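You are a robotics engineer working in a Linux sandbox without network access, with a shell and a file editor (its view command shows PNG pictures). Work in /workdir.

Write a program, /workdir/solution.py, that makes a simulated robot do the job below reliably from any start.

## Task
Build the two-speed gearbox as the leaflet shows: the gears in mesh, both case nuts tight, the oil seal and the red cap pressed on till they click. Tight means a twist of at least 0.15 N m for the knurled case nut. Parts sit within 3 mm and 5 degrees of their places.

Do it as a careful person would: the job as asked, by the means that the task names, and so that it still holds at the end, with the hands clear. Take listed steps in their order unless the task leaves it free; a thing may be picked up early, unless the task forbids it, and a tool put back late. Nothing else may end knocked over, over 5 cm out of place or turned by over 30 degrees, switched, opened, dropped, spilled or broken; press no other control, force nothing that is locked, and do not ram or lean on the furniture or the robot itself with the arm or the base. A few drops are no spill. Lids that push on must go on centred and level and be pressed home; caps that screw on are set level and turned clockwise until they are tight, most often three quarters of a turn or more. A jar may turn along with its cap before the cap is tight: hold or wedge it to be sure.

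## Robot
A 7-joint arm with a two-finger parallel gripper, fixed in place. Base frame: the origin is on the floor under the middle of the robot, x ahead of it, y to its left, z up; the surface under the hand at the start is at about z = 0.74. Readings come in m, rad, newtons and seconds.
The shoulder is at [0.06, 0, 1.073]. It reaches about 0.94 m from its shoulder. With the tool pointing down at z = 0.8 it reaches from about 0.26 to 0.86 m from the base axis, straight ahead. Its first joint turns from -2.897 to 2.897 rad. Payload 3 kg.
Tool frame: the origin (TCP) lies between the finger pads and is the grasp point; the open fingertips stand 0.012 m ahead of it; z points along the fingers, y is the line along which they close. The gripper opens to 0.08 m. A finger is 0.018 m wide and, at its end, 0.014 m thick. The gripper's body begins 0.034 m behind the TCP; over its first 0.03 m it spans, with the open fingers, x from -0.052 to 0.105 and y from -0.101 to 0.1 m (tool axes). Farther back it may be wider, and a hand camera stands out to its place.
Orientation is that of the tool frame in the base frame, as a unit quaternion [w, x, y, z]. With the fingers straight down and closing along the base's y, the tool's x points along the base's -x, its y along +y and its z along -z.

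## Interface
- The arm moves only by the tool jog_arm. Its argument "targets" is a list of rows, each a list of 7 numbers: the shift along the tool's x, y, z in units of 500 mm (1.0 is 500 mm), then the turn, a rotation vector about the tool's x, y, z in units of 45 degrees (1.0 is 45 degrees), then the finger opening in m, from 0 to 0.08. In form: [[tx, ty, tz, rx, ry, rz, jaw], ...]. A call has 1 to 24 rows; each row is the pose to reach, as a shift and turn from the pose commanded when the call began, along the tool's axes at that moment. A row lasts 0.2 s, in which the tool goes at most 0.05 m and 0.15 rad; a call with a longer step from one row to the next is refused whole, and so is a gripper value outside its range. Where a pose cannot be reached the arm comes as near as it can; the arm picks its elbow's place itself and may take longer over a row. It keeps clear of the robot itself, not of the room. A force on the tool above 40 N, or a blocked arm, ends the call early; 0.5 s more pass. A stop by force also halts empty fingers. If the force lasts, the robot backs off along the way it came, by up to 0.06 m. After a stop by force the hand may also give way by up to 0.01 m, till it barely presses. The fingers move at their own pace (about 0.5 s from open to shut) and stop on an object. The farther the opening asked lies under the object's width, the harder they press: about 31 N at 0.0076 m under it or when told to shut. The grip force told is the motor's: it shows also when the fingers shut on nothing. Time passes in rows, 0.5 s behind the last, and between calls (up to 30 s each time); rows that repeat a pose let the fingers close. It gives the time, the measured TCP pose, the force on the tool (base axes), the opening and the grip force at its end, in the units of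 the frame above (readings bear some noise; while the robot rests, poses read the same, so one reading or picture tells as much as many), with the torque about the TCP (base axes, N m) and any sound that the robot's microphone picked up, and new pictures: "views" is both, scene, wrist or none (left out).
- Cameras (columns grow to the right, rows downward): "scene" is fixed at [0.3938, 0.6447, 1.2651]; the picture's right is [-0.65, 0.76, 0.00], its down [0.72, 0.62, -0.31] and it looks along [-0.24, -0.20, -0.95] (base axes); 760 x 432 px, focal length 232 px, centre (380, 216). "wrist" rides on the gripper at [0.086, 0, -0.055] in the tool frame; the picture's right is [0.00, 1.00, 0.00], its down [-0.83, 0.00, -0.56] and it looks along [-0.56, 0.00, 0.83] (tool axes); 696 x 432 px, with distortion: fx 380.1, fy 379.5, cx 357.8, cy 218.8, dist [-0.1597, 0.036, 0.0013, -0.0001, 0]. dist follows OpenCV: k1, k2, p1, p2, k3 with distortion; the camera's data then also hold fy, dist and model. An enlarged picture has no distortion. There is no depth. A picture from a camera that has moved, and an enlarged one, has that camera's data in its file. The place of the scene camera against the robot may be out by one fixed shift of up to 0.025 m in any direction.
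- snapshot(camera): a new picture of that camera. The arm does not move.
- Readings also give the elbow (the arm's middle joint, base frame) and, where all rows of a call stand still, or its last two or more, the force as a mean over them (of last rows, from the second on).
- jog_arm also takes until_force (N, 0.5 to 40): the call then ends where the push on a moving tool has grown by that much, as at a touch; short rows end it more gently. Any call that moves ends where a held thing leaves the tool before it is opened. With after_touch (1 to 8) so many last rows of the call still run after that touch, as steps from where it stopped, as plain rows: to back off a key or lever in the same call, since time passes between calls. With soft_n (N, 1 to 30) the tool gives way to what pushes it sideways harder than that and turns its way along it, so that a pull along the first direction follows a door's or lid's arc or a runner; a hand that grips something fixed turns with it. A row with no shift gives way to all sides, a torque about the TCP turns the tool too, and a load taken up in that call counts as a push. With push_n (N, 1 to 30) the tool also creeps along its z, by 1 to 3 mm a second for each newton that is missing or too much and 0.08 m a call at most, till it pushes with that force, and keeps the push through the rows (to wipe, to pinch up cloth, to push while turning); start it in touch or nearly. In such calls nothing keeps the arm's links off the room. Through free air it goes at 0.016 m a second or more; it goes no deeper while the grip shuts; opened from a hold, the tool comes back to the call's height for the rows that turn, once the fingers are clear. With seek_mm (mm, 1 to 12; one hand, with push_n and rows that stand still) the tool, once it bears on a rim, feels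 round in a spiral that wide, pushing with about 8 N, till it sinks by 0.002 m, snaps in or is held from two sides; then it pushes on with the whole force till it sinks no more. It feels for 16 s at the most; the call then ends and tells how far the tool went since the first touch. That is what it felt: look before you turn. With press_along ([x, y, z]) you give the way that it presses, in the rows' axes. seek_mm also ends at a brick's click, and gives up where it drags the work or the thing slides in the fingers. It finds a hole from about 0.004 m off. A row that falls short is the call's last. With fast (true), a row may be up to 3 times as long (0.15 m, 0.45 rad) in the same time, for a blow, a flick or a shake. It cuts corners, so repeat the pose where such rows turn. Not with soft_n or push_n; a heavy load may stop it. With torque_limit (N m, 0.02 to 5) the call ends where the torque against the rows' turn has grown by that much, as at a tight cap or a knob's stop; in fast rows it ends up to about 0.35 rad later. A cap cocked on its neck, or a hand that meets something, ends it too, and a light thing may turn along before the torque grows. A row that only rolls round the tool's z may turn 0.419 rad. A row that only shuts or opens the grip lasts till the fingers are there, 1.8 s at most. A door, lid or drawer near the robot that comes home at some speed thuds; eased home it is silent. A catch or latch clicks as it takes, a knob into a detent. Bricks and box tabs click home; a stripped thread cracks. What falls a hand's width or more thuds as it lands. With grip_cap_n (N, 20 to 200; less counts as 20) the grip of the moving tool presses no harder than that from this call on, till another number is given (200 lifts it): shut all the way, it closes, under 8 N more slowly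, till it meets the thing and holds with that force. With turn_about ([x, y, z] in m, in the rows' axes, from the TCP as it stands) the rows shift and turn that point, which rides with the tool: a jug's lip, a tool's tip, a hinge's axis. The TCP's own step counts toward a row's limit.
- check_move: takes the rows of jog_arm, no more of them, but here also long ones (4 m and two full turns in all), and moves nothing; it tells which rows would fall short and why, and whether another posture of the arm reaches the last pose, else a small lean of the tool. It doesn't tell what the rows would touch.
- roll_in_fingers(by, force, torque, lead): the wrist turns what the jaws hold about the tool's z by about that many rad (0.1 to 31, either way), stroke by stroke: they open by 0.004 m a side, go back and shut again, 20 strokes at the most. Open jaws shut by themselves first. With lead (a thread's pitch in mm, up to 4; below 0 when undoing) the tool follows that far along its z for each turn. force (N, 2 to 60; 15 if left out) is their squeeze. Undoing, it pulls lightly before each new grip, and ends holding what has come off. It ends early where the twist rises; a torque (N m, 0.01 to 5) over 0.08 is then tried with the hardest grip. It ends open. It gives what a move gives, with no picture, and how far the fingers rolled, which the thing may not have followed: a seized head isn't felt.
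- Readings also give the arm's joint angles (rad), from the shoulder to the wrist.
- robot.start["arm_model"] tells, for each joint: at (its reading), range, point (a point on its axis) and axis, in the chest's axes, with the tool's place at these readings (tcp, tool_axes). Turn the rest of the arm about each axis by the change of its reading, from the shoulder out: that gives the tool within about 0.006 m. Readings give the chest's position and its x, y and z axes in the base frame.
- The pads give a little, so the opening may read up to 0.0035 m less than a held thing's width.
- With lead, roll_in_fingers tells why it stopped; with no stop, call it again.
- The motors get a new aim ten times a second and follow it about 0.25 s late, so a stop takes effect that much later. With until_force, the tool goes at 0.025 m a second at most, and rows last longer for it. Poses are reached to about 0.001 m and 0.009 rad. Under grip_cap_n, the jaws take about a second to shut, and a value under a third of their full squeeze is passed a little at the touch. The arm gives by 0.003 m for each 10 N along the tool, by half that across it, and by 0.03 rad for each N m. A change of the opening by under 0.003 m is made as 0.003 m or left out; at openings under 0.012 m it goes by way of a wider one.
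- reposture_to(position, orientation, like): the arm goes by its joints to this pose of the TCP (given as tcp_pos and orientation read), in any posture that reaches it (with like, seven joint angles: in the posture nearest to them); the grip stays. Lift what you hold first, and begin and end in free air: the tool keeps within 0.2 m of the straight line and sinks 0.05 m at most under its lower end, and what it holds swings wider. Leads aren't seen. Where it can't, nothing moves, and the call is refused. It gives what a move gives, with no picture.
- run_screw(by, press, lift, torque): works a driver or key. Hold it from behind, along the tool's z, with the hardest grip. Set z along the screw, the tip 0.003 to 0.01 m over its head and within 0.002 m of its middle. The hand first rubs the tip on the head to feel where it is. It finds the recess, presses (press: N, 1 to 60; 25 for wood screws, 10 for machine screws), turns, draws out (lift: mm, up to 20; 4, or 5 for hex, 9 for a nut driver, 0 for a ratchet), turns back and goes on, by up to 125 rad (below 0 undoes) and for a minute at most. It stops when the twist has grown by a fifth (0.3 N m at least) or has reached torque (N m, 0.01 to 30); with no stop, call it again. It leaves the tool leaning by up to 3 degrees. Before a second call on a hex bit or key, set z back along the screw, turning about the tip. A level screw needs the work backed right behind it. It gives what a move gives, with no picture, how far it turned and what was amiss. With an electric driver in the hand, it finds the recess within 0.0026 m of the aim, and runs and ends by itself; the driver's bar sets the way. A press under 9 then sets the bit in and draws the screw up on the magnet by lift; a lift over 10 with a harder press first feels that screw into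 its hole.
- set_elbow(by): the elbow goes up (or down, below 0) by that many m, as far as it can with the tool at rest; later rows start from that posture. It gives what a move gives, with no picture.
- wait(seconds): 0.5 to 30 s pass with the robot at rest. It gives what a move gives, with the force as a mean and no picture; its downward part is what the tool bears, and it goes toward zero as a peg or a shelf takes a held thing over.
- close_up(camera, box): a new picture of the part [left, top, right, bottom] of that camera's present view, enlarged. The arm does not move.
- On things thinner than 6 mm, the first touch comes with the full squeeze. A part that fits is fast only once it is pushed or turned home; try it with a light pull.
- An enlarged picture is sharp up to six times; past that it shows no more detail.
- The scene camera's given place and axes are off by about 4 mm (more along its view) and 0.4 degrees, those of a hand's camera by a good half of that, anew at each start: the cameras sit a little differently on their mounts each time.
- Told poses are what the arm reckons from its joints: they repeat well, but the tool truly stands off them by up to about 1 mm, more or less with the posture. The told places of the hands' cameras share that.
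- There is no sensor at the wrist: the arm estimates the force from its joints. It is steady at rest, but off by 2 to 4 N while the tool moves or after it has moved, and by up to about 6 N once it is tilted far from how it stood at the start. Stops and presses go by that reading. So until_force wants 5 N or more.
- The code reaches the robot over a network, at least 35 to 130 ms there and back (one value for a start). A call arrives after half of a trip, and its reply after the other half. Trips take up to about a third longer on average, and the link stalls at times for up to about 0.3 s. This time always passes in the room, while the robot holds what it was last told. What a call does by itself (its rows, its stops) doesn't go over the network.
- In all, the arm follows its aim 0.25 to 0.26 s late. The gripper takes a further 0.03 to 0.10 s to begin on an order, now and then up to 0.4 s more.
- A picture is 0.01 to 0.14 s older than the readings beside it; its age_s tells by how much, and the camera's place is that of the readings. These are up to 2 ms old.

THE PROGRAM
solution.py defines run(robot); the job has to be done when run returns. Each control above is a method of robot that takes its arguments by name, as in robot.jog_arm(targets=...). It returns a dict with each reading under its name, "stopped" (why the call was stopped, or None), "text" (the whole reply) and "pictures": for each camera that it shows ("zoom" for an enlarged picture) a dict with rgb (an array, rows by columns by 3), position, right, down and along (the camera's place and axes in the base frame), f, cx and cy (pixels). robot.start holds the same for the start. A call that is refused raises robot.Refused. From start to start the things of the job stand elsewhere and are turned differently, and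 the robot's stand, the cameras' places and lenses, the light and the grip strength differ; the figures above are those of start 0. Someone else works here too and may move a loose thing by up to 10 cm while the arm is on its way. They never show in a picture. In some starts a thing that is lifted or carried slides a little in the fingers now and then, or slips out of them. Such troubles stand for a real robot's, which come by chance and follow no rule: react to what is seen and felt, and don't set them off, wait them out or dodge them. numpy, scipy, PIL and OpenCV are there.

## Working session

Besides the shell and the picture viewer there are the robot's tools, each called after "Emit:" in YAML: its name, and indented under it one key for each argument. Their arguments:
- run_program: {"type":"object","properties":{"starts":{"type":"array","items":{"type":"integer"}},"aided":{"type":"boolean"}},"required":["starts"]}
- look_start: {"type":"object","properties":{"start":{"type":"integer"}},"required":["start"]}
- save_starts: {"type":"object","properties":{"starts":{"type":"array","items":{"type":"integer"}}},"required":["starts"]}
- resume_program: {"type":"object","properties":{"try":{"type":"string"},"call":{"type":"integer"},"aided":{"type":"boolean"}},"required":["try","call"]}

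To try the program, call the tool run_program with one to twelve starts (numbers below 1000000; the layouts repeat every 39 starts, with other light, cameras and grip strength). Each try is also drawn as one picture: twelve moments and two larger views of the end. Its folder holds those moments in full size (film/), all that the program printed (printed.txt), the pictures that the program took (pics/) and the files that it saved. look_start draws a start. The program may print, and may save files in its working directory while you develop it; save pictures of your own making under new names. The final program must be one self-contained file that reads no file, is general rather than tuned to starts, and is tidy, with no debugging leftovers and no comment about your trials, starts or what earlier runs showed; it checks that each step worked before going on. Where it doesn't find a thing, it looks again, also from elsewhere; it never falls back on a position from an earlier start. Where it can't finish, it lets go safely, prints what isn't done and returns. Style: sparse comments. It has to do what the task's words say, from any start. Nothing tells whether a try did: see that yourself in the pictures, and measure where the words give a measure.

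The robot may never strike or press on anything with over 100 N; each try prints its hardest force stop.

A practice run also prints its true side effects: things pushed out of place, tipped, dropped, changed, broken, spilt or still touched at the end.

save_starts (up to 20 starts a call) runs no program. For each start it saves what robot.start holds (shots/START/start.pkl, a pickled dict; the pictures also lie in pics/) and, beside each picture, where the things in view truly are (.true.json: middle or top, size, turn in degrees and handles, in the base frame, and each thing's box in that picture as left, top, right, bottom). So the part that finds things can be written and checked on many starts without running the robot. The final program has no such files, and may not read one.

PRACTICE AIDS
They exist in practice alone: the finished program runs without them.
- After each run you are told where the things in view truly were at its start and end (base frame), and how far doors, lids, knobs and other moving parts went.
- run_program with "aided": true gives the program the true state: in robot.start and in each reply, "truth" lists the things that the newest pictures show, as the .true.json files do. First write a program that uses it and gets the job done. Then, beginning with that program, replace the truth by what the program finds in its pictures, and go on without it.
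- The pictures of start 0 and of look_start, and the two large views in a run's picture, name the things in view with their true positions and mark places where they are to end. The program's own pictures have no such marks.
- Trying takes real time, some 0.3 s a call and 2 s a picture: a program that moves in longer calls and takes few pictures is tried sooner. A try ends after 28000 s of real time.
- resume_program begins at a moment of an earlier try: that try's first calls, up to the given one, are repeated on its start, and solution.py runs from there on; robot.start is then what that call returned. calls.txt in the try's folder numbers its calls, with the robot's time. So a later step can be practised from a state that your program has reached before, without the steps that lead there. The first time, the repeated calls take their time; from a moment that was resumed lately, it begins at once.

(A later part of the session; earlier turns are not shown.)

```bash
cd /workdir && cat src/f_bench.py src/g_plan.py
```

```text
# ---------------------------------------------------------------- the bench

GRID = 2.5
STANDING = (40, 40, 0.3, 0.002, 0.002, 0.3)


def plan_view(views, image_of, height):
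    """The pictures' mean, seen from straight above, over the robot's surroundings; also each cell's place."""
    steps = np.arange(-1150, 1150, GRID)
    places = np.dstack([*np.meshgrid(steps, steps), np.full((len(steps),) * 2, height)])
    shown = [view.shows(places) for view in views]
    images = [view.sample(image_of(view), view.project(places)) for view in views]
    return sum(image * seen for image, seen in zip(images, shown)) / np.maximum(sum(shown), 1), places


def patches(mask, closing):
    """The filled outlines of a mask's patches, largest first."""
    mask = cv2.morphologyEx(np.uint8(mask), cv2.MORPH_OPEN, np.ones((3, 3)))
    mask = cv2.morphologyEx(mask, cv2.MORPH_CLOSE, np.ones((closing, closing)))
    outlines = sorted(cv2.findContours(mask, cv2.RETR_EXTERNAL, cv2.CHAIN_APPROX_NONE)[0], key=cv2.contourArea, reverse=True)
    return [cv2.fillConvexPoly(np.zeros_like(mask), cv2.convexHull(outline), 1) > 0 for outline in outlines[:4]]


def read_bench(views):
    """From overview pictures: the bench's frame, its boards, the leaflet and the case's place; None if they don't show."""
    for _ in range(2):
        wood = np.vstack([view.chroma()[view.tint("wood") > 0.9] for view in views])
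        green = np.vstack([view.chroma()[view.tint("table") > 0.9] for view in views])
        if min(len(wood), len(green)) < 2000:
            return None
        View.cast = View.cast + (np.median(wood, 0) - TINTS["wood"] + np.median(green, 0) - TINTS["table"]) / 2
        for view in views:
            view.forget()
    green, places = plan_view(views, lambda view: view.tint("table"), TABLE)
    table = patches(green > 0.5, 9)[0]
    boards = []
    for patch in patches((plan_view(views, lambda view: view.tint("wood"), BOARD)[0] > 0.45) & table, 5):
        centre, sides, angle = cv2.minAreaRect(np.float32(places[patch][:, :2]))
        if 255 < min(sides) and max(sides) < 345:
            T = pose((*centre, TABLE), spin(np.radians(angle)))
            boards.append(fit(SHAPES["board"], T, views, (25, 15, 8, 5), STANDING))
    if len(boards) != 2:
        return None
    boards.sort(key=lambda T: -azimuth(T[:3, 3]))
    along = heading(boards[1][:3, 3] - boards[0][:3, 3])
    boards = [T @ spin(PI / 2 * round((along - heading(T[:3, 0])) / (PI / 2))) for T in boards]
    frame = pose((boards[0][:3, 3] + boards[1][:3, 3]) / 2, spin(along + np.mean([wrap(heading(T[:3, 0]) - along) for T in boards])))
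    blue = plan_view(views, lambda view: view.tint("blue"), TABLE + 12)[0] * table
    blue[apply(inv(frame), places)[..., 1] > 230] = 0
    case = places.reshape(-1, 3)[cv2.blur(blue, (64, 64)).argmax()]
    paper = plan_view(views, lambda view: view.tint("grey") * (view.log[..., 1] > np.median(view.log[..., 1])), BOARD)[0]
    sheets = patches((paper > 0.7) & table & (apply(inv(frame), places)[..., 1] > 130), 11)
    if not sheets:
        return None
    sheet = apply(inv(frame), places[sheets[0]])
    foot = sheet[sheet[:, 1] < sheet[:, 1].min() + 60]
    T = frame @ pose(((foot[:, 0].min() + foot[:, 0].max()) / 2, foot[:, 1].min() + 8, 10), rot([LEAFLET_SLOPE, 0, 0]))
    leaflet = fit(SHAPES["leaflet"], T, views, (25, 15, 8, 5), (30, 30, 2, 0.02, 0.002, 0.2), frame)
    return frame, [Thing("holder board", boards[0]), Thing("gear board", boards[1])], Thing("leaflet", leaflet), case


def find_case(view, near):
    shape, label = SHAPES["case"], [[x, -66, 12] for x in np.linspace(-38, 38, 20)]
    turns = [pose((*near[:2], TABLE), spin(k * PI / 36)) for k in range(72)]
    found = [fit(shape, T, [view], (5, 3, 2), STANDING) for T in search(view, shape, ("grey", "blue"), turns, 50)[:6]]
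    return max(found, key=lambda T: support(shape, T, [view]) + 0.3 * view.sample(view.tint("brass"), view.project(apply(T, label))).mean())


def ground(boards, points, margin=0.0):
    """The height of the table or board under each point."""
    on_board = [np.abs(apply(inv(board.pose), points)[..., :2]).max(-1) < 150 + margin for board in boards]
    return np.where(np.any(on_board, 0), BOARD, TABLE)


# ---------------------------------------------------------------- finding parts

SURE, LIKELY = 0.55, 0.3


def attitudes(kind, leaning):
    """The rotations to try for a part: standing, or leaning and lying."""
    leans = kind.leans if leaning else ((0, 1), (180, 1))[:1 + (kind.leans is TUMBLING)]
    phases = min(kind.phases, 3) if leaning else kind.phases
    return [rot(direction(2 * PI * k / count) * np.radians(angle)) @ rot([0, 0, kind.period * n / phases])
            for angle, count in leans for k in range(count) for n in range(phases)]


def likeness(thing, views, blockers=()):
    """How well the pictures bear a part out, by its edges and its colour."""
    inside, outside = [], []
    for view in views:
        tint, filling = view.tint(*KINDS[thing.name].colours), apply(thing.pose, thing.shape.filling)
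        glare = np.float32(0.7) * (view.rgb.max(-1) > 247)
        inside += list(view.sample(np.maximum(tint, glare), view.project(filling))[view.shows(filling)])
        outside += list(view.sample(tint, surround(view, thing.shape, thing.pose)))
    mirroring = 2.5 if "shaft" in thing.name else 1.25
    colour = np.clip(mirroring * np.sum(inside) / (len(inside) + 2), 0, 1) * (1 - 0.7 * np.mean(outside))
    return support(thing.shape, thing.pose, views, blockers) * (0.2 + 0.8 * colour)


def locate(name, view, near, radius, boards, leaning):
    """The best pose of a standing or a leaning part within radius of a place, after its likeness."""
    kind, shape, poses, found = KINDS[name], SHAPES[name], [], []
    for R in attitudes(kind, leaning):
        T = pose((0, 0, 0), R) @ pose(-shape.middle)
        rise = np.ptp(apply(T, shape.points)[:, 2]) / 2
        height = TABLE + rise + 4 * (abs(R[2, 2]) < 0.1) if leaning else ground(boards, near) + kind.raised + rise
        poses.append(shifted(T, view.onto(view.project(near), height)))
    for T in search(view, shape, kind.colours, poses, radius)[:5 if leaning else 3] if poses else []:
        thing = refined(Thing(name, T), view, boards, 0.15 if leaning or shape.radius > 50 else 0.03)
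        found.append((likeness(thing, [view], boards) - 0.03 * leaning, thing))
    return max(found, key=lambda pair: pair[0], default=(0.0, None))


def refined(thing, view, boards, lean):
    """The part fitted to a picture, and set down on the surface that it seems to rest on."""
    shape, kind = thing.shape, KINDS[thing.name]
    T = fit(shape, thing.pose, [view], (3.5, 2.5, 1.5, 1, 0.7)[int(shape.radius < 50):], (9, 9, 3, lean, lean, 0.2), blockers=boards)
    if T[2, 2] < 0 and not kind.sided:
        T = T @ pose(2 * shape.middle, FLIP)
    axis, middle = T[:3, 2] * np.sign(T[2, 2]), apply(T, shape.middle)
    level = angle_between(axis, UP) < (0.035 if shape.radius > 50 else 0.07)
    rested = pose(middle, between(axis, UP)) @ shifted(T, -middle) if level else T
    points = apply(rested, shape.points)
    lowest = points[points[:, 2].argmin()]
    floor = ground(boards, middle) if level else ground(boards, lowest, -2)
    gap = min(floor - lowest[2], BOARD + kind.raised - lowest[2], key=abs) if kind.raised else floor - lowest[2]
    if abs(gap) < 1 + 0.018 * norm(view.eye - middle):
        rested = shifted(rested, view.onto(view.project(middle), middle[2] + gap) - middle)
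        lean = 0.002 if level else 0.02
        T = fit(shape, rested, [view], (1, 0.7), (3, 3, 0.1, lean, lean, 0.1), blockers=boards)
    return Thing(thing.name, T)


def with_bore(thing, view, blockers=()):
    """A gear turned by whole teeth till its six-sided bore agrees with the picture too."""
    if thing.name not in ("pinion", "small brass gear", "sprocket"):
        return thing
    period = KINDS[thing.name].period
    turns = [thing.pose @ spin(k * period) for k in range(2 if thing.name == "sprocket" else round(2 * PI / period))]
    hub = hub_of(thing.name)
    return Thing(thing.name, max(turns, key=lambda T: support(hub, T, [view], blockers)))


@functools.cache
def hub_of(name):
    outer, *_, hole = SHAPES[name].pieces
    return Shape([Piece(CIRCLE, turned(0, hole.z[-1], 11), drawn=[]), hole], 0.4)


def blots(view, name):
    """Places in a picture where a blot of a part's colour and size lies, each after its strength."""
    kind, shape = KINDS[name], SHAPES[name]
    scale = view.scale(view.onto(view.centre, BOARD))
    size = min(shape.radius, 45) * scale
    tint = view.tint(*kind.colours[:1]) if name == "bearing" else view.tint(*kind.colours)
    if kind.colours[0] in ("grey", "brass"):
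        tint = np.maximum(tint, np.float32(0.6) * (view.rgb.max(-1) > 247))
    shrink = max(1, int(size / 6))
    tint, size = cv2.blur(tint, (shrink, shrink))[::shrink, ::shrink], size / shrink
    strength = cv2.GaussianBlur(tint, (0, 0), 0.8 * size) - cv2.GaussianBlur(tint, (0, 0), 1.9 * size)
    y, x = np.nonzero((strength > 0.03) & (strength == cv2.dilate(strength, np.ones((int(1.5 * size) | 1,) * 2))))
    pixels = np.c_[x, y] * shrink
    room = np.minimum(pixels, view.size - pixels).min(1) / scale
    places = view.onto(pixels, BOARD + min(shape.height / 2, 25))
    return [(s * min(1, r / (shape.extent + 8)), p) for s, r, p in zip(strength[y, x], room, places) if r > 0.6 * shape.radius + 3]


def covers(thing, place, margin):
    """Whether a place lies within a thing's outline as seen from above."""
    hull = cv2.convexHull(np.float32(apply(thing.pose, thing.shape.skin)[:, :2]))
    if thing.name == "gasket" and OUTLINE.size_at(apply(inv(thing.pose), place)[:2]) < 19 - margin:
        return False
    return cv2.pointPolygonTest(hull, tuple(map(float, place[:2])), True) > -margin


def take_stock(views, wanted, boards, taken):
    """The wanted parts (names, with repeats) that the pictures show clear of the things taken."""
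    found, guesses = [], []
    for leaning in (False, True):
        for name in sorted(set(wanted), key=lambda name: (-SHAPES[name].radius, name)):
            seeds, tried = [(*blot, view) for view in views for blot in blots(view, name)], []
            for _, place, view in sorted(seeds, key=lambda seed: -seed[0]):
                if sum(thing.name == name for thing in found) >= wanted.count(name) or len(tried) >= 24:
                    break
                if any(covers(thing, place, 2) for thing in taken + found) or sum(norm(place - p) < 20 for p in tried) >= 2:
                    continue
                tried.append(place)
                score, thing = locate(name, view, place, 8 + 0.35 * SHAPES[name].extent, boards, leaning)
                if score > SURE:
                    found.append(thing)
                elif score > 0.2:
                    guesses.append((score, thing))
    for _, guess in sorted(guesses, key=lambda pair: -pair[0]):
        if (sum(thing.name == guess.name for thing in found) < wanted.count(guess.name)
                and not any(covers(thing, guess.middle, 2) for thing in taken + found)):
            found.append(guess)
    return found


# ---------------------------------------------------------------- room for the hand

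@functools.cache
def hand_boxes(opening):
    """The hand as boxes in the tool frame: their low and high corners, and points all over them."""
    half = opening / 2
    finger = [((-9, half, -2), (9, half + 14.5, TIP)), ((-10, half + 1, -14), (10, half + 20, -2)), ((-10.5, half + 2, -34), (10.5, half + 27, -14))]
    boxes = finger + [((a[0], -b[1], a[2]), (b[0], -a[1], b[2])) for a, b in finger] + [
        ((-19, -101, -100), (19, 101, -34)), ((-52, -22, -100), (-19, 22, -45.5)), ((19, -17, -100), (70, 17, -68)),
        ((70, -17, -100), (102.7, 17, -57)), ((84, -17, -57), (95, 17, -50)), ((-55, -55, -260), (55, 55, -100))]
    low, high = np.array(boxes, float).transpose(1, 0, 2)
    shares = np.array(list(itertools.product((0, 0.5, 1), (0, 0.5, 1), (0, 1))))
    return low, high, (low[:, None] + shares * (high - low)[:, None]).reshape(-1, 3)


def clearance(tool, opening, things, most=6.0):
    """The least gap between the hand and the things, up to most."""
    low, high, corners = hand_boxes(round(opening))
    for thing in things:
        relative = inv(tool) @ thing.pose
        middle = apply(relative, thing.shape.middle)
        if thing.name != "leaflet" and np.maximum(low - middle, middle - high).max(1).min() > thing.shape.extent + most:
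            continue
        if thing.shape.solid(apply(inv(relative), corners), -12.0 if thing.name == "leaflet" else 0.0).any():
            return -1.0
        points = apply(relative, thing.shape.skin)
        points = points[(points[:, 2] < TIP + most) & (np.abs(points[:, :2]).max(1) < 110), None]
        most = np.maximum(low - points, points - high).max(-1).min(initial=most)
    return most


def headroom(tool, opening, boards):
    """The height of the hand's lowest point over the table or a board."""
    corners = apply(tool, hand_boxes(round(opening))[2])
    return float((corners[:, 2] - ground(boards, corners, 1.5)).min())


@dataclass
class Grip:
    """A tool pose in a part's frame, with the width held and the opening on the way there."""
    local: np.ndarray
    width: float
    opening: float
    cost: float


def bearing_length(local, kind, at):
    """How much of the part's side lies on the finger pads."""
    heights = np.linspace(*kind.span, 41)
    line = apply(inv(local), np.c_[np.tile(at, (41, 1)), heights])
    return np.ptp(heights) * np.mean((np.abs(line[:, 0]) < 8.8) & (line[:, 2] < TIP - 0.3) & (line[:, 2] > -7))


def grips_on(part, boards, pitches, heights):
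    """Grips that the arm reaches and that clear the ground; pitches are against the part's axis."""
    kind = KINDS[part.name]
    for (at, yaw, width), pitch, height in itertools.product(kind.grips, pitches, heights):
        local = hand((*at, height), yaw, pitch)
        tool = part.pose @ local
        if tool[2, 2] > -0.55 or abs(tool[2, 1]) > 0.45 or not reachable(tool):
            continue
        lift = max(0.0, 1.1 - headroom(tool, width + 8, boards))
        local = inv(part.pose) @ shifted(tool, lift * UP)
        length = bearing_length(local, kind, at)
        if length >= min(3.2, 0.9 * np.ptp(kind.span)) and abs(apply(inv(local), (*at, height))[1]) < 1.2:
            yield Grip(local, width, width, 0.15 * lift + 3 * abs(tool[2, 1]) + 4 / min(length, 8))


def with_opening(grip, part, things, boards):
    """The grip with the widest opening that is clear on the way down, or None."""
    tool = part.pose @ grip.local
    for spare in (12, 8, 5):
        opening = min(80.0, grip.width + spare)
        gap = min(clearance(tool @ pose((0, 0, -back)), opening, things) for back in (0, 25))
        if gap > 1.0 and headroom(tool, opening, boards) > 0.6 and clearance(tool, opening, [part]) > 0.3:
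            return Grip(grip.local, grip.width, opening, grip.cost + 0.25 * (6 - gap) + 0.06 * (12 - spare))
    return None
```

```bash
cd /workdir && cat src/h_job.py src/i_build.py; cat mk.py dev/hook.py dev/main1.py dev/see.py dev/lib.py
```

```text
# ---------------------------------------------------------------- handling things

HOVER = 72.0
OVER_ALL = TABLE + 135


class Trouble(Exception):
    """A step did not go as planned."""


class Bench:
    """What the robot knows of the bench, and how it looks at, fetches and puts down the parts there."""

    def __init__(self, robot):
        self.robot, self.arm = robot, Arm(robot)
        self.frame = self.leaflet = self.case = self.held = self.grip = None
        self.boards, self.loose, self.fitted = [], [], []
        self.wanted = [name for name, kind in KINDS.items() for _ in range(kind.count)]
        self.chance, self.daring = np.random.default_rng(0), 0.0

    def gearbox(self):
        return [self.case] + [Thing(part.name, self.case.pose @ part.pose) for part in self.fitted]

    def things(self, but=None):
        return [thing for thing in self.boards + [self.leaflet] + self.gearbox() + self.loose if thing is not but]

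    def carried(self, view=None):
        return Thing(self.held.name, (view.tool if view else self.arm.tool) @ self.held.pose)

    # ---- moving

    def move(self, *stations, **options):
        if not self.arm.move(*stations, **options):
            raise Trouble("the arm stopped short")

    def travel(self, goal):
        """To a pose in free air, over everything on the bench."""
        start = self.arm.aim
        if norm(goal[:2, 3] - start[:2, 3]) < 25 and norm(rotvec(inv(start) @ goal)) < 0.3:
            return self.move(goal, step=30)
        hanging = 22 + max(TIP, self.held.shape.extent + norm(self.held.middle) if self.held and self.held.shape.radius < 50 else 50)
        height = max(start[2, 3], goal[2, 3], OVER_ALL + hanging)
        stations = [shifted(T, (height - T[2, 3]) * UP) for T in (start, goal)]
        middle = (stations[0][:3, 3] + stations[1][:3, 3]) / 2
        short = 390 - norm((middle - SHOULDER)[:2])
        if short > 0 and norm(goal[:2, 3] - start[:2, 3]) > 250:
            way = self.arm.path(*stations, 48.0)
            stations.insert(1, pose(middle + short * direction(azimuth(middle)), way[len(way) // 2]))
        self.move(*stations, goal)

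    def viewpoint(self, point, distance, slant, yaw=None):
        """A reachable, clear pose that looks at a point, about as asked."""
        options = []
        for turn, lean in itertools.product(np.arange(24) * PI / 12, np.arange(0, 1.2, 0.1)):
            T = aimed_at(point, distance, turn, lean)
            effort = 0.2 * abs(wrist_roll(T) - wrist_roll(self.arm.aim)) if yaw is None else abs(wrap(turn - yaw))
            options += [(3 * abs(lean - slant) + effort, T)] * int(reachable(T, 695))
        for _, T in sorted(options, key=lambda option: option[0]):
            if self.leaflet is None or clearance(T, 80, self.things() if self.case else [self.leaflet], 15) >= 15:
                return T
        raise Trouble("there is no place to look from")

    # ---- looking

    def picture(self, point=None, half=0.0):
        """An enlarged wrist picture that shows half millimetres to each side of a point; the whole view without one."""
        box = [0, 0, 696, 432]
        if point is not None:
            x, y, z = apply(inv(self.arm.tool @ CAMERA @ View.mount), point)
            centre = np.array([x, y]) / z
            centre = (358, 219) + 380 * centre * (1 - 0.16 * min(centre @ centre, 1) + 0.036 * min(centre @ centre, 1) ** 2)
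            size = np.array([696, 432]) * np.clip(2 * 380 * half / z / 432, 1 / 6, 1)
            corner = np.clip(centre - size / 2, 0, (696, 432) - size)
            box = [int(v) for v in np.r_[corner, corner + size]]
        return View(self.robot.close_up(camera="wrist", box=box)["pictures"]["zoom"], self.arm.tool, self.arm.width)

    def look_round(self):
        """Finds the boards, the leaflet and the case, and learns where the camera sits on the hand."""
        green, places = plan_view([View(self.robot.start["pictures"]["scene"])], lambda view: view.tint("table"), TABLE)
        toward = azimuth(np.median(places[green > 0.6], 0) if (green > 0.6).any() else self.arm.tool[:3, 3])
        views, bench = [], None
        for turns in ((0.35, -0.35), (0.0,), (-0.8, 0.8)):
            for turn in turns:
                self.travel(hand(SHOULDER + 450 * direction(toward + turn) + 127 * UP, toward + turn + PI, 0.22))
                views.append(self.picture())
            if bench := read_bench(views):
                break
        else:
            raise Trouble("the bench is not to be seen")
        self.frame, self.boards, self.leaflet, near = bench
        self.travel(self.viewpoint(near + 30 * UP, 330, 0.1, azimuth(near) + PI))
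        self.case = Thing("case", find_case(self.picture(near + 30 * UP, 125), near))
        views, middle = [], self.case.middle
        for turn, slant, distance in ((-1.3, 0.7, 220), (0, 0.2, 250), (1.4, 0.75, 290), (3, 0.5, 230)):
            self.travel(self.viewpoint(middle, distance, slant, azimuth(middle) + PI + turn))
            views.append(self.picture(middle, 80))
        self.case.pose = calibrate(self.case.shape, self.case.pose, views)
        if support(self.case.shape, self.case.pose, views) < 0.35:
            raise Trouble("the case is not to be seen")

    def survey(self, places, slant=0.0):
        """Looks down on the places for the wanted parts whose whereabouts are unknown."""
        views = []
        for place in places:
            self.travel(self.viewpoint(place, 390, slant))
            views.append(self.picture(place, 122))
        for board in self.boards:
            board.pose = fit(SHAPES["board"], board.pose, views, (5, 3, 1.5), (3, 3, 0.3, 0.002, 0.002, 0.01))
        missing = list(self.wanted)
        for part in self.loose:
            missing.remove(part.name)
        self.loose += take_stock(views, missing, self.boards, [self.leaflet, self.case] + self.loose)

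    def tiles(self, margin):
        corners = np.vstack([apply(inv(self.frame) @ board.pose, board.shape.points) for board in self.boards])
        low, high = corners.min(0)[:2] - margin, corners.max(0)[:2] + margin
        columns, rows = (np.linspace(a, b, 2 + int((b - a) / 225)) for a, b in zip(low, high))
        return [apply(self.frame, (x, y, 5)) for k, x in enumerate(columns) for y in rows[::1 - 2 * (k % 2)]]

    def find(self, name, near=None):
        """A loose part of that name; looks for it, ever more widely, if none is known."""
        searches = [([near], 0.0), ([near + 110 * direction(k * PI / 2) for k in range(4)], 0.0)] if near is not None else []
        for places, slant in searches + [(self.tiles(-60), 0.0), (self.tiles(40), 0.35), (self.tiles(130), 0.1), (None, None)]:
            if known := [part for part in self.loose if part.name == name]:
                return min(known, key=lambda part: tilt(part.pose) + 0.1 * self.chance.random())
            if places:
                self.survey(places, slant)
        raise Trouble(f"the {name} is not to be found")

    def inspect(self, part):
        """Measures a loose part from close by; a part that isn't there is forgotten."""
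        view = self.picture(part.middle, part.shape.extent + 16)
        again = refined(part, view, self.boards, 0.15 if tilt(part.pose) > 0.03 else 0.03)
        found = [(likeness(again, [view], self.boards), again), locate(part.name, view, part.middle, 12, self.boards, False)]
        if max(score for score, _ in found) < SURE + 0.05 or tilt(part.pose) > 0.1:
            found.append(locate(part.name, view, part.middle, 12, self.boards, True))
        score, best = max(found, key=lambda pair: pair[0])
        note("inspect", part.name, score, view, best)
        if score < LIKELY:
            self.loose.remove(part)
            return False
        part.pose = with_bore(best, view).pose
        return True

    def inspect_held(self):
        """Measures how the part sits in the fingers."""
        name, shape, kind = self.held.name, self.held.shape, KINDS[self.held.name]
        if abs(self.arm.width - self.grip.width + 1) > 4.5:
            raise Trouble(f"the {name} is not in the fingers")
        part = self.carried()
        view = self.picture(part.middle if shape.radius < 50 else None, shape.extent + 6)
        best = (0.0, part)
        for pitches, radius in (((0,), 3), ((0, -0.15, 0.15, -0.3, 0.3, -0.5, 0.5), 10)):
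            turns = (0, -0.25, 0.25, 0.5) if 0 < kind.period < 2 else (0,)
            poses = [view.tool @ pose(rotation=rot([0, pitch, 0])) @ self.held.pose @ spin(turn * kind.period) for pitch in pitches for turn in turns]
            slack = (0.5, 0.35, 0.5, 0.01, 0.02, 0.08) if len(pitches) == 1 else (4, 0.5, 4, 0.03, 0.15, 0.1)
            for T in poses[:1] + (search(view, shape, kind.colours, poses, radius)[:3] if shape.radius < 50 else []):
                thing = Thing(name, fit(shape, T, [view], (2, 1.2, 0.8, 0.5, 0.5), slack, view.tool))
                best = max(best, (support(shape, thing.pose, [view]) - 0.02 * (len(pitches) > 1), thing), key=lambda pair: pair[0])
            if best[0] > SURE:
                break
        note("held", name, best[0], view, best[1], inv(self.held.pose) @ inv(view.tool) @ best[1].pose)
        if best[0] < LIKELY:
            raise Trouble(f"the {name} sits badly in the fingers")
        self.held.pose = inv(view.tool) @ with_bore(best[1], view).pose

    # ---- taking and leaving

    def best_grip(self, part, grips, worth):
        """The best of the grips that is clear and of use; worth gives a grip's further cost and purpose, or None."""
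        things, options = self.things(but=part), []
        roll = wrist_roll(self.arm.aim)
        for grip in grips:
            grip.cost += 0.12 * abs(wrist_roll(part.pose @ grip.local) - roll) + self.daring * self.chance.random()
        for grip in sorted(grips, key=lambda grip: grip.cost):
            if options and grip.cost > min(option[0] for option in options):
                break
            if (grip := with_opening(grip, part, things, self.boards)) and (use := worth(grip)):
                options.append((grip.cost + use[0], grip, use[1]))
        return min(options, key=lambda option: option[0])[1:] if options else None

    def hover(self, part, grip):
        tool = part.pose @ grip.local
        back = HOVER - max(0.0, apply(inv(tool), part.middle)[2]) + (25 if part.shape.radius > 50 else 0)
        for T in (tool @ pose((0, 0, -back)), shifted(tool, back * UP)):
            if reachable(T, 712) and clearance(T, grip.opening, self.things()) > 4:
                return T
        return shifted(tool, 45 * UP)

    def pick(self, part, grip):
        tool, self.arm.jaw = part.pose @ grip.local, grip.opening
        self.move(tool @ pose((0, 0, -min(40.0, 14 + part.shape.height))), step=20)
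        self.approach(tool, 10)
        if self.arm.reply["stopped"]:
            self.move(shifted(self.arm.aim, 50 * UP), step=15)
            self.loose.remove(part)
            raise Trouble(f"the fingers met something over the {part.name}")
        self.arm.grip(0)
        self.loose.remove(part)
        self.held, self.grip = Thing(part.name, inv(self.arm.tool) @ part.pose), grip
        note("gripped", part.name, self.arm.width, grip.width, self.arm.reply["gripper_force"])
        if abs(self.arm.width - grip.width + 1) > 4.5:
            self.let_go(grip.opening)
            raise Trouble(f"the fingers missed the {part.name}")
        self.move(shifted(self.arm.aim, 16 * UP), step=5, rest=0)

    def approach(self, goal, force, step=4.0):
        """The last stretch to a pose, with the arm's slack taken out; it ends early at a touch."""
        way = unit(goal[:3, 3] - self.arm.aim[:3, 3])
        slack = self.arm.aim[:3, 3] - self.arm.tool[:3, 3]
        return self.arm.move(shifted(goal, slack - way * (slack @ way)), step=step, until_force=force, pressing=True)

    def let_go(self, opening):
        self.arm.grip(opening)
        self.held = None
        self.move(shifted(self.arm.aim, 14 * UP), step=5, rest=0)
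        self.move(shifted(self.arm.aim, 35 * UP), step=20, rest=0)

    def clear_spots(self, part):
        """Level places with room for a part and the fingers, best first."""
        cells = apply(self.frame, [(x, y, 0) for x in range(-420, 421, 20) for y in range(-260, 141, 20)])
        reach = np.linalg.norm((cells - SHOULDER)[:, :2], axis=1)
        others = [apply(thing.pose, thing.shape.skin[::3]) for thing in self.things(but=part) if thing.name != "leaflet"]
        others = np.vstack([points[points[:, 2] > BOARD + 1] for points in others])
        room = np.min([np.linalg.norm(cells[:, None, :2] - some[:, :2], axis=2).min(1) for some in np.array_split(others, 20)], 0)
        rim = np.max([150 - np.abs(apply(inv(board.pose), cells)[:, :2]).max(1) for board in self.boards], 0)
        size = part.shape.radius
        cost = (np.maximum(0, size + 55 - room) / 10 + np.abs(reach - 520) / 120 + np.maximum(0, size + 35 - rim) / 15
                + np.linalg.norm(cells - part.middle, axis=1) / 400 + self.daring * self.chance.random(len(cells)))
        good = np.flatnonzero((rim > 0.6 * size + 10) & (room > size + 8) & (reach > 370))
        return [np.r_[cells[k, :2], BOARD] for k in good[np.argsort(cost[good])][:60:6]]

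    def way_down(self, part, local, opening, spots, lean):
        """Where the tool sets a held part down with its axis leaning so far, after the cost; None if nowhere."""
        things = self.things(but=part)
        for number, spot in enumerate(spots):
            options = []
            for side, yaw in itertools.product((1, -1)[:1 + (lean > 0)], np.arange(16) * PI / 8):
                tool = hand(spot, yaw)
                held = tool @ inv(local)
                turn = rot(side * lean * tool[:3, 1]) @ between(held[:3, 2], UP)
                tool = pose(spot, turn @ tool[:3, :3])
                points = apply(tool @ inv(local), part.shape.points)
                tool = shifted(tool, spot - np.r_[points[:, :2].mean(0), points[:, 2].min()])
                if tool[2, 2] < -0.55 and reachable(tool, 690):
                    slant = rotvec(between(-UP, tool[:3, 2]))
                    inward = np.cross(UP, slant) @ direction(azimuth(spot))
                    options.append((norm(slant) - 0.5 * inward + 0.1 * abs(wrist_roll(tool) - np.mean(ROLL_RANGE)), tool))
            for cost, tool in sorted(options, key=lambda option: option[0]):
                low = headroom(tool, opening, self.boards)
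                if low > -1.5 and clearance(shifted(tool, max(0, 1 - low) * UP), opening, things) > 3:
                    return cost + 0.1 * number + 0.5 * max(0, 1 - low), shifted(tool, max(0, 1 - low) * UP)
            if not options:
                break
        return None

    def restage(self, part):
        """A grip that lets a part be set down in the open and more upright, with the leans to try for that."""
        kind, spots = KINDS[part.name], self.clear_spots(part)
        low, high = kind.span
< truncated lines 261-299 >
...  for _ in range(14):
            if part not in self.loose:
                part, seen = self.find(name, near), False
            near = part.middle
            plan = tilt(part.pose) < 0.8 and self.best_grip(part, list(grips_on(part, self.boards, (0,), (kind.tip + TIP,))), worth)
            grip, staging = (plan[0], None) if plan else self.restage(part) or (None, None)
            if grip is None and seen:
                raise Trouble(f"there is no grip on the {name}")
            hover = self.hover(part, grip) if grip else self.viewpoint(near, 190, 0.4)
            if not seen or norm(hover[:3, 3] - self.arm.aim[:3, 3]) > 8 or norm(rotvec(inv(hover) @ self.arm.aim)) > 0.3:
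                self.arm.jaw = 80.0
                self.travel(hover)
                seen = self.inspect(part)
                continue
            self.pick(part, grip)
            if plan:
                return
            self.set_down(*staging)
            part, seen = self.loose[-1], False
        raise Trouble(f"the {name} could not be taken")


# ---------------------------------------------------------------- building

@dataclass
class Seat:
    """A part's place in the case frame."""
    name: str
    at: tuple
    z: float                # its foot when home
    entry: float            # its foot where it first comes to something
    drop: float = 0.0       # how far over home it may be let go
    keyed: str = ""         # the shaft whose flats it must match
    mate: str = ""          # the gear that it must mesh with


SEATS = [
    Seat("bearing", MAIN, 30, 35, 1), Seat("bearing", LAY, 30, 35, 1),
    Seat("lay shaft", LAY, 31, 40), Seat("main shaft", MAIN, 31, 40),
    Seat("large gear", MAIN, 42, 113, 27), Seat("pinion", LAY, 42, 88, 7, "lay shaft", "large gear"),
    Seat("spacer", LAY, 51, 88, 17), Seat("selector ring", MAIN, 51, 113, 18, "main shaft"),
    Seat("small brass gear", LAY, 63, 88, 5, "lay shaft"), Seat("large brass gear", MAIN, 63, 113, 5, mate="small brass gear"),
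    Seat("washer", MAIN, 72, 113, 6),
    Seat("dowel", DOWEL_HOLES[0], 34, 44, 3), Seat("dowel", DOWEL_HOLES[1], 34, 44, 3),
    Seat("gasket", (0, 0), 44, 113, 18), Seat("cover", (0, 0), 45.5, 113),
    Seat("nut", STUDS[0], 81.5, 95, 13), Seat("nut", STUDS[1], 81.5, 95, 13),
    Seat("seal", MAIN, 87.5, 113, 6), Seat("sprocket", MAIN, 97.5, 113, 2, "main shaft"), Seat("cap", MAIN, 105.5, 113, 8),
]


class Builder(Bench):
    def placed(self, name):
        return next(part for part in self.fitted if part.name == name)

    def turns(self, seat):
        """The turns about its axis, in the case frame, at which a part may enter its seat and go home."""
        if seat.name in ("gasket", "cover"):
            return [(0.0, 0.0)]
        period = KINDS[seat.name].period
        if seat.mate:
            mate, side = self.placed(seat.mate), PI * (seat.at == LAY)
            meshing = side + period / 2 - wrap(heading(mate.pose[:3, 0]) - side - PI, KINDS[mate.name].period) * period / KINDS[mate.name].period
        if seat.keyed:
            entries = heading(self.placed(seat.keyed).pose[:3, 0]) + np.arange(6) * PI / 3
            return [(turn, turn + wrap(meshing - turn, period) if seat.mate else turn) for turn in entries]
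        return [(turn, turn) for turn in (meshing + np.arange(round(2 * PI / period)) * period if seat.mate else np.arange(24) * PI / 12)]

    def tool_at(self, seat, z, turn, local=None):
        part = self.case.pose @ pose((*seat.at, z), spin(turn))
        return part @ (inv(self.held.pose) if local is None else local)

    def way_in(self, seat, local, width, known=None):
        """The best way to bring a part held so into its seat: its cost, then its two turns and the height to let go at."""
        options, things, known = [], self.gearbox() + [self.leaflet] + self.loose, {} if known is None else known
        for first, last in self.turns(seat):
            tools = [self.tool_at(seat, seat.z, turn, local) for turn in (first, last)]
            if not all(reachable(shifted(T, up * UP)) for T in tools for up in (0, 80)) or abs(wrist_roll(tools[0]) - wrist_roll(tools[1])) > 1:
                continue
            key = tuple(np.round(np.r_[tools[1][:3, 3] * 0.5, tools[1][:3, 0] * 14]))
            if key not in known:
                drops = np.linspace(0, seat.drop, 1 + int(np.ceil(seat.drop / 1.5)))
                gaps = ((drop, clearance(shifted(tools[1], drop * UP), width + 5, things, 3.0)) for drop in drops)
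                known[key] = next(((drop, gap) for drop, gap in gaps if gap > min(0.9, 0.2 + drop)), None)
            if known[key]:
                drop, gap = known[key]
                roll = wrist_roll(tools[1])
                cost = 0.2 * drop - 0.3 * gap + 4 * abs(last - first) + 2 * max(0, 0.3 - min(roll - ROLL_RANGE[0], ROLL_RANGE[1] - roll))
                options.append((1 + cost + 0.1 * abs(roll - wrist_roll(self.arm.aim)), (first, last, seat.z + drop)))
        return min(options, key=lambda option: option[0], default=None)

    def inspect_case(self):
        """Measures the case anew, from where the hand is."""
        view = self.picture(apply(self.case.pose, (0, 0, 40)), 75)
        blockers = self.gearbox()[1:] + ([self.carried(view)] if self.held else [])
        T = fit(self.case.shape, self.case.pose, [view], (3, 2, 1.2, 0.8, 0.6), (3, 3, 0.7, 0.003, 0.003, 0.03), blockers=blockers)
        score = support(self.case.shape, T, [view], blockers)
        note("case", "", score, view, Thing("case", T), inv(self.case.pose) @ T)
        if score < LIKELY:
            raise Trouble("the case is not where it was")
        self.case.pose = T

    def inspect_fitted(self, part, rises=(0,)):
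        """Measures a part on the gearbox; tells how well it shows."""
        kind, home = KINDS[part.name], self.case.pose @ part.pose
        view = self.picture(apply(home, part.shape.middle + np.mean(rises) * UP), part.shape.extent + 4 + max(rises) / 2)
        blockers = [thing for thing, own in zip(self.gearbox(), [None] + self.fitted) if own is not part]
        blockers += [self.carried(view)] if self.held else []
        turns = np.arange(kind.phases + 2) * kind.period / (kind.phases + 2) if 0 < kind.period < 2 else (0,)
        guesses = [home @ pose(rise * UP, spin(turn)) for rise in rises for turn in turns]
        guesses = sorted(guesses, key=lambda T: -support(part.shape, T, [view], blockers))[:4] + guesses[:1]
        lean = 0.02 if part.shape.radius < 50 else 0.01
        found = [fit(part.shape, T, [view], (1.5, 1, 0.7, 0.5), (0.4, 0.4, 0.7, lean, lean, 0.1), blockers=blockers) for T in guesses]
        score, T = max(((support(part.shape, T, [view], blockers), T) for T in found), key=lambda pair: pair[0])
        note("fitted", part.name, score, view, Thing(part.name, T), inv(self.case.pose) @ T)
        return score, inv(self.case.pose) @ T

    def bring(self, seat):
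        """Fetches the part, holds it over its seat and measures both; returns the way in."""
        known = {}
        self.fetch(seat.name, lambda grip: self.way_in(seat, grip.local, grip.width, known))
        over = max([seat.entry + 6] + [thing.pose[2, 3] + thing.shape.height - TABLE - 30 for thing in self.gearbox()])
        for looked in (False, True):
            way = self.way_in(seat, inv(self.held.pose), self.grip.width)
            if way is None:
                raise Trouble(f"the {seat.name} sits badly in the fingers")
            self.travel(self.tool_at(seat, over, way[1][0]))
            if not looked:
                self.inspect_held()
                self.inspect_case()
                for name in filter(None, (seat.keyed, seat.mate)):
                    part = self.placed(name)
                    score, T = self.inspect_fitted(part)
                    part.pose = pose(part.pose[:3, 3], spin(heading(T[:3, 0]))) if score > LIKELY else part.pose
        return way[1]

    def foot(self):
        return apply(inv(self.case.pose), self.carried().pose[:3, 3])[2]

    def lower(self, seat, z, turn):
        """Lowers the held part till its foot is at z, feeling for the way where it sticks."""
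        nudges = [(0, 0, 0)] + [(r * np.cos(a), r * np.sin(a), t) for r, t in ((0.5, 0.1), (1.0, 0.2), (1.6, 0.35)) for a, t in zip(np.arange(4) * PI / 2 + r, (t, -t, t / 2, -t / 2))]
        for x, y, twist in nudges:
            twist *= bool(seat.keyed or seat.mate)
            aim = lambda height: shifted(self.tool_at(seat, height, turn + twist), (x, y, 0))
            if x or y:
                self.move(shifted(self.arm.tool, 2.5 * UP), aim(self.foot() + 2.5), step=3)
            self.approach(aim(z), 9, 2.0)
            note("lower", seat.name, z, self.foot(), self.arm.reply["stopped"], self.arm.reply["ft_force"])
            if self.foot() < z + 1.2:
                return turn + twist
        raise Trouble(f"the {seat.name} does not go in")

    def install(self, seat):
        first, last, low = self.bring(seat)
        self.move(self.tool_at(seat, seat.entry + 3, first), step=10)
        if last != first:
            self.lower(seat, 66, first)
            self.move(self.tool_at(seat, 66, last))
        turn = self.lower(seat, low, last)
        self.let_go(self.grip.width + 5)
        part = Thing(seat.name, pose((*seat.at, seat.z), spin(turn)))
        self.fitted.append(part)
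        self.wanted.remove(seat.name)
        self.arm.jaw = 80.0
        self.move(shifted(self.arm.aim, max(0.0, self.case.pose[2, 3] + 140 - self.arm.aim[2, 3]) * UP), step=30)
        score, T = self.inspect_fitted(part, np.arange(0, low - seat.z + 6, 2.0))
        part.pose = pose(part.pose[:3, 3], spin(heading(T[:3, 0])))


import sys,glob,pickle
main,last=sys.argv[1],int(sys.argv[2]);state=open(sys.argv[3],'rb').read() if len(sys.argv)>3 else None
if state: print('resume at call',pickle.loads(state)['call'])
open('solution.py','w').write(''.join(open(f).read() for f in sorted(glob.glob('src/*.py')))+open('dev/hook.py').read()+f'STATE={state!r}\nLAST={last}\n'+open(f'dev/{main}.py').read())
import pickle,time
LOG=[];CALLS=[0]
def note(what,*a):
    out=[]
    for x in a:
        if isinstance(x,(View,Thing)): continue
        if isinstance(x,np.ndarray) and x.shape==(4,4): out.append('%s %s'%(np.round(x[:3,3],2),np.round(np.degrees(rotvec(x)),1)))
        elif isinstance(x,(float,np.floating)): out.append('%.2f'%x)
        else: out.append(str(x))
    v=[x for x in a if isinstance(x,View)];t=[x for x in a if isinstance(x,Thing)]
    if v and t:
        if what=='inspect': out.append('%s tilt %.0f'%(np.round(t[0].middle,1),np.degrees(tilt(t[0].pose))))
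        w=copy.copy(v[0]);w.log=None;w.tensors={};w.tints=None
        LOG.append(dict(what=what,view=w.__dict__,name=t[0].name,pose=t[0].pose.copy(),mount=View.mount.copy(),cast=View.cast.copy(),call=CALLS[0],text=' '.join(out)))
    LINES.append('%d %s%s %s'%(CALLS[0],what,'#%d'%(len(LOG)-1) if v else '',' '.join(out)))
LINES=[]
class Counted:
    def __init__(s,r): s.r=r;s.start=r.start;s.Refused=r.Refused
    def __getattr__(s,n):
        f=getattr(s.r,n)
        def g(**k):
            CALLS[0]+=1;r=f(**k)
            x=[l for l in r['text'].splitlines() if any(w in l.lower() for w in('sound','heard','click','thud','crack','reach','slid','left'))]
            if x or (r.get('stopped') and n!='check_move'): LINES.append('%d   [%s] %s'%(CALLS[0],n,' | '.join(x+[str(r.get('stopped'))])[:260]))
            return r
        return g
def save(job,k):
    P=lambda t:(t.name,t.pose)
    pickle.dump(dict(frame=job.frame,leaflet=P(job.leaflet),case=P(job.case),boards=[P(t) for t in job.boards],loose=[P(t) for t in job.loose],fitted=[P(t) for t in job.fitted],wanted=job.wanted,aim=job.arm.aim,jaw=job.arm.jaw,mount=View.mount,cast=View.cast,k=k,call=CALLS[0]),open('state%02d.pkl'%k,'wb'))
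    LINES.append('%d ==== state %d %s t=%.0f cpu=%.0f'%(CALLS[0],k,SEATS[k].name if k<len(SEATS) else '',job.arm.reply['time_s'],time.process_time()))
def load(job,d):
    job.frame=d['frame'];job.leaflet=Thing(*d['leaflet']);job.case=Thing(*d['case']);job.wanted=d['wanted']
    job.boards,job.loose,job.fitted=([Thing(*t) for t in d[k]] for k in('boards','loose','fitted'))
    job.arm.aim,job.arm.jaw,View.mount,View.cast=d['aim'],d['jaw'],d['mount'],d['cast'];CALLS[0]=d['call']
def finish():
    pickle.dump(LOG,open('log.pkl','wb'));open('lines.txt','w').write('\n'.join(LINES)+'\n')
def run(robot):
    import traceback
    job=Builder(Counted(robot));k0=0
    try:
        if STATE: d=pickle.loads(STATE);load(job,d);k0=d['k']
        else:
            job.look_round();job.survey(job.tiles(-60))
            note('stock',len(job.loose),[(t.name,int(np.degrees(tilt(t.pose)))) for t in job.loose if tilt(t.pose)>.05])
        for k in range(k0,LAST):
            save(job,k);job.install(SEATS[k])
        save(job,LAST)
    except Exception: LINES.append(traceback.format_exc()[-900:])
    finish();print(LINES[-1][-200:])
exec(open('/workdir/dev/lib.py').read())
# see.py run idx,idx|what [size] [cols] [nodraw]
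L=getlog(sys.argv[1]);sel=sys.argv[2];size=int(sys.argv[3]) if len(sys.argv)>3 else 300;cols=int(sys.argv[4]) if len(sys.argv)>4 else 5
idx=[int(x) for x in sel.split(',')] if sel[0].isdigit() else [i for i,e in enumerate(L) if e['what'] in sel.split(',')]
ims=[]
for i in idx:
    e=L[i];v=use(e);sh=SHAPES[e['name']]
    k=size/(2*(sh.extent+5)*v.scale(apply(e['pose'],sh.middle)))
    ims.append(draw(v,[(sh,e['pose'])] if len(sys.argv)<6 else [],k,(apply(e['pose'],sh.middle),sh.extent+5,size)))
mont(ims,cols,'/workdir/v/m1.png',[f"{i} {L[i]['what']} {L[i]['text'][:22]}" for i in idx])
import sys,pickle,glob,json,time; sys.path.insert(0,'/workdir/dev')
from show import mont
for _f in sorted(glob.glob('/workdir/src/*.py')): exec(compile(open(_f).read(),_f,'exec'))
np.set_printoptions(precision=2,suppress=True,linewidth=170)
def draw(v,items,k=1,crop=None,most=1500):
    im=cv2.resize(v.rgb,None,fx=k,fy=k,interpolation=cv2.INTER_CUBIC).copy()
    for sh,T in items:
        p,_=sh.edges(apply(inv(T),v.eye),most);p=apply(T,p);p=p[v.shows(p)]
        for u in np.round((v.project(p)+.5)*k-.5).astype(int): im[u[1],u[0]]=(255,0,255)
    if crop is not None:
        c=(v.project(crop[0])+.5)*k;r=crop[1]*v.scale(crop[0])*k
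        im=cv2.resize(cv2.getRectSubPix(im,(int(2*r),int(2*r)),tuple(map(float,c))),(crop[2],crop[2]),interpolation=cv2.INTER_AREA)
    return im
def truth(s):
    T=[]
    for c in('scene','wrist'):
        for t in json.load(open(f'/workdir/shots/{s%39}/pics/000_{c}.true.json'))['things']:
            if not any(u['name']==t['name'] and u['centre']==t['centre'] for u in T): T.append(t)
    return T
def note(*a): pass
def getlog(run):
    L=pickle.load(open(f'/workdir/runs/{run}/log.pkl','rb'))
    for e in L:
        v=View.__new__(View);v.__dict__.update(e['view']);e['v']=v
    return L
def use(e):
    View.mount,View.cast=e['mount'],e['cast'];e['v'].forget();return e['v']
```

```bash
cd /workdir && sed -n 255,305p src/h_job.py; python3 mk.py main1 6
```

```text
        return None

    def restage(self, part):
        """A grip that lets a part be set down in the open and more upright, with the leans to try for that."""
        kind, spots = KINDS[part.name], self.clear_spots(part)
        low, high = kind.span
        heights = np.linspace(low + 1, high - 1, 5) if tilt(part.pose) > 0.8 else (kind.tip + TIP, low + 3 + TIP)
        grips = list(grips_on(part, self.boards, np.radians(np.arange(-180, 180, 7.5)), heights))
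        topples = np.arctan2(2 * SHAPES[part.name].pieces[0].size.max() - 2, part.shape.height)
        leans = [lean for lean in (0.0, 0.2, 0.4) if lean < max(0.01, topples - 0.45) and (lean == 0 or part.shape.radius < 50)]
        leans = [PI / 2] if tilt(part.pose) > 2.1 else leans
        known = {}

        def worth(grip):
            key = tuple(np.round(np.r_[inv(grip.local)[::2, 2] * 30, inv(grip.local)[::2, 3]]))
            if key not in known:
                ways = ((lean, self.way_down(part, grip.local, grip.opening, spots[:4], lean)) for lean in leans)
                known[key] = next(((way[0] + 3 * (lean % (PI / 2)), (spots, lean)) for lean, way in ways if way), None)
            return known[key]

        for grip in grips:
            grip.cost += 1.5 * angle_between((part.pose @ grip.local)[:3, 2], -UP)
        return self.best_grip(part, grips, worth)

    def set_down(self, spots, lean):
        """Puts the held part on a clear spot."""
        part, opening = self.carried(), min(80.0, self.grip.width + 9)
        for looked in (False, True):
            way = self.way_down(part, inv(self.held.pose), opening, spots, lean)
            if way is None:
                raise Trouble(f"there is no way to set the {part.name} down")
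            self.travel(shifted(way[1], 40 * UP))
            if not looked:
                spots = sorted(spots, key=lambda spot: norm(spot - self.carried().middle))
                self.inspect_held()
        self.move(shifted(way[1], 7 * UP), step=15)
        self.approach(shifted(way[1], -0.3 * UP), 6, 1.5)
        part = self.carried()
        self.let_go(opening)
        self.loose.append(part)

    def fetch(self, name, worth):
        """Takes a part along its axis with a grip that worth accepts, after setting it upright or in the open if need be."""
        kind, near, part, seen = KINDS[name], None, None, False
        for _ in range(14):
            if part not in self.loose:
                part, seen = self.find(name, near), False
            near = part.middle
            plan = tilt(part.pose) < 0.8 and self.best_grip(part, list(grips_on(part, self.boards, (0,), (kind.tip + TIP,))), worth)
            grip, staging = (plan[0], None) if plan else self.restage(part) or (None, None)
            if grip is None and seen:
```

Emit:
run_program:
  starts: [0]

```text
start 0: the program ran to its end; ended at 125 s after 70 calls; force stops 0; side effects: gb bearing0 is still touched; picture: runs/012_start0/film.png
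truly, at the start (base frame, m): gearbox case middle [0.149, 0.58, 0.787], turned -2.0 degrees; ball bearing middle [-0.022, 0.628, 0.754], turned 104.0 degrees; ball bearing middle [-0.124, 0.578, 0.754], turned -18.0 degrees; long main shaft middle [-0.067, 0.53, 0.791], turned 0.0 degrees; short lay shaft middle [0.029, 0.45, 0.777], turned -53.0 degrees; large gear middle [0.348, 0.425, 0.753], turned 56.0 degrees; small pinion middle [0.494, 0.41, 0.753], turned -97.0 degrees; black selector ring middle [0.559, 0.418, 0.755], turned 88.0 degrees; bronze spacer middle [0.559, 0.616, 0.755], turned -35.0 degrees; large brass gear middle [0.329, 0.554, 0.753], turned -17.0 degrees; small brass gear middle [0.411, 0.688, 0.753], turned 107.0 degrees; thrust washer middle [0.492, 0.531, 0.758], turned -2.0 degrees; brass dowel middle [0.035, 0.699, 0.76], turned -111.0 degrees; green case gasket middle [-0.184, 0.493, 0.758], turned 0.0 degrees; gearbox cover middle [-0.238, 0.644, 0.773], turned -77.0 degrees; chain sprocket middle [0.327, 0.634, 0.753], turned -2.0 degrees
truly, at the end (base frame, m): gearbox case middle [0.149, 0.58, 0.787], turned -2.0 degrees; ball bearing middle [0.13, 0.58, 0.778], turned 63.0 degrees; ball bearing middle [-0.124, 0.578, 0.754], turned -18.0 degrees; short lay shaft middle [0.029, 0.45, 0.777], turned -53.0 degrees; large gear middle [0.348, 0.425, 0.753], turned 56.0 degrees; small pinion middle [0.494, 0.41, 0.753], turned -97.0 degrees; black selector ring middle [0.559, 0.418, 0.755], turned 88.0 degrees; bronze spacer middle [0.559, 0.616, 0.755], turned -35.0 degrees; large brass gear middle [0.329, 0.554, 0.753], turned -17.0 degrees; small brass gear middle [0.411, 0.688, 0.753], turned 107.0 degrees; thrust washer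 middle [0.492, 0.531, 0.758], turned -2.0 degrees; brass dowel middle [0.035, 0.699, 0.76], turned -111.0 degrees; gearbox cover middle [-0.238, 0.644, 0.773], turned -77.0 degrees; chain sprocket middle [0.327, 0.634, 0.753], turned -2.0 degrees; knurled case nut middle [-0.021, 0.462, 0.755], turned 31.0 degrees; green oil seal middle [0.27, 0.625, 0.749], turned 147.0 degrees
e 1479, in install
    turn = self.lower(seat, low, last)
  File "solution.py", line 1471, in lower
    raise Trouble(f"the {seat.name} does not go in")
<run_path>.Trouble: the bearing does not go in
```

```bash
cd /workdir && cat runs/012_start0/lines.txt; python3 dev/see.py 012_start0 inspect,held,case 400 4; tail -30 runs/012_start0/calls.txt | cut -c1-250
```

```text
34 stock 20 [('nut', 29), ('seal', 36)]
34 ==== state 0 bearing t=61 cpu=20
36 inspect#0 bearing 0.85 [-22.  627.9 754. ] tilt 0
39 gripped bearing 30.40 32 31.20
42 held#1 bearing 0.91 [-0.04  0.21  0.1 ] [-0.   0.1  0.6]
43 case#2  0.63 [-0.05  0.25 -0.09] [-0.  -0.  -0.1]
46   [jog_arm] stopped in row 6: the force on the tool changed by as much as was asked; the commanded pose now lies on the row's line, as far along as the tool got
46 lower bearing 30.00 33.81 stopped in row 6: the force on the tool changed by as much as was asked; the commanded pose now lies on the row's line, as far along as the tool got [-0.4, 1.8, 2.3]
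48 lower bearing 30.00 33.81 None [-1.8, -2.7, 5.8]
50   [jog_arm] stopped in row 4: the force on the tool changed by as much as was asked; the commanded pose now lies on the row's line, as far along as the tool got
50 lower bearing 30.00 33.81 stopped in row 4: the force on the tool changed by as much as was asked; the commanded pose now lies on the row's line, as far along as the tool got [-1.5, 1.4, 1.3]
52 lower bearing 30.00 33.81 None [0.5, 2.0, 4.3]
54 lower bearing 30.00 33.21 None [-3.5, 0.7, 6.0]
56   [jog_arm] stopped in row 5: the force on the tool changed by as much as was asked; the commanded pose now lies on the row's line, as far along as the tool got
56 lower bearing 30.00 33.31 stopped in row 5: the force on the tool changed by as much as was asked; the commanded pose now lies on the row's line, as far along as the tool got [-1.0, 1.2, -0.5]
58   [jog_arm] stopped in row 4: the force on the tool changed by as much as was asked; the commanded pose now lies on the row's line, as far along as the tool got
58 lower bearing 30.00 33.11 stopped in row 4: the force on the tool changed by as much as was asked; the commanded pose now lies on the row's line, as far along as the tool got [-2.2, 1.7, 0.7]
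60 lower bearing 30.00 31.61 None [-0.2, 0.8, 5.1]
62 lower bearing 30.00 31.71 None [-5.8, 2.5, 0.7]
64   [jog_arm] stopped in row 4: the force on the tool changed by as much as was asked; the commanded pose now lies on the row's line, as far along as the tool got
64 lower bearing 30.00 33.31 stopped in row 4: the force on the tool changed by as much as was asked; the commanded pose now lies on the row's line, as far along as the tool got [-1.3, 1.1, 1.0]
66   [jog_arm] stopped in row 4: the force on the tool changed by as much as was asked; the commanded pose now lies on the row's line, as far along as the tool got
66 lower bearing 30.00 33.21 stopped in row 4: the force on the tool changed by as much as was asked; the commanded pose now lies on the row's line, as far along as the tool got [-1.1, 1.0, 0.5]
68   [jog_arm] stopped in row 4: the force on the tool changed by as much as was asked; the commanded pose now lies on the row's line, as far along as the tool got
68 lower bearing 30.00 32.81 stopped in row 4: the force on the tool changed by as much as was asked; the commanded pose now lies on the row's line, as far along as the tool got [-2.7, 2.6, 1.9]
70 lower bearing 30.00 32.81 None [-8.0, -3.2, 3.6]
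Traceback (most recent call last):
  File "solution.py", line 1537, in run
    save(job,k);job.install(SEATS[k])
                ~~~~~~~~~~~^^^^^^^^^^
  File "solution.py", line 1479, in install
    turn = self.lower(seat, low, last)
  File "solution.py", line 1471, in lower
    raise Trouble(f"the {seat.name} does not go in")
<run_path>.Trouble: the bearing does not go in

41 87.1 s jog_arm
42 87.2 s close_up
43 87.4 s close_up
44 88.5 s jog_arm
45 89.9 s jog_arm
46 91.8 s jog_arm
47 93.0 s jog_arm
48 94.4 s jog_arm
49 96.0 s jog_arm
50 97.4 s jog_arm
51 98.6 s jog_arm
52 100.0 s jog_arm
53 101.6 s jog_arm
54 103.2 s jog_arm
55 105.3 s jog_arm
56 106.9 s jog_arm
57 108.2 s jog_arm
58 109.7 s jog_arm
59 110.9 s jog_arm
60 112.2 s jog_arm
61 113.6 s jog_arm
62 114.8 s jog_arm
63 116.2 s jog_arm
64 117.7 s jog_arm
65 118.9 s jog_arm
66 120.4 s jog_arm
67 121.6 s jog_arm
68 122.9 s jog_arm
69 124.2 s jog_arm
70 125.3 s jog_arm
```

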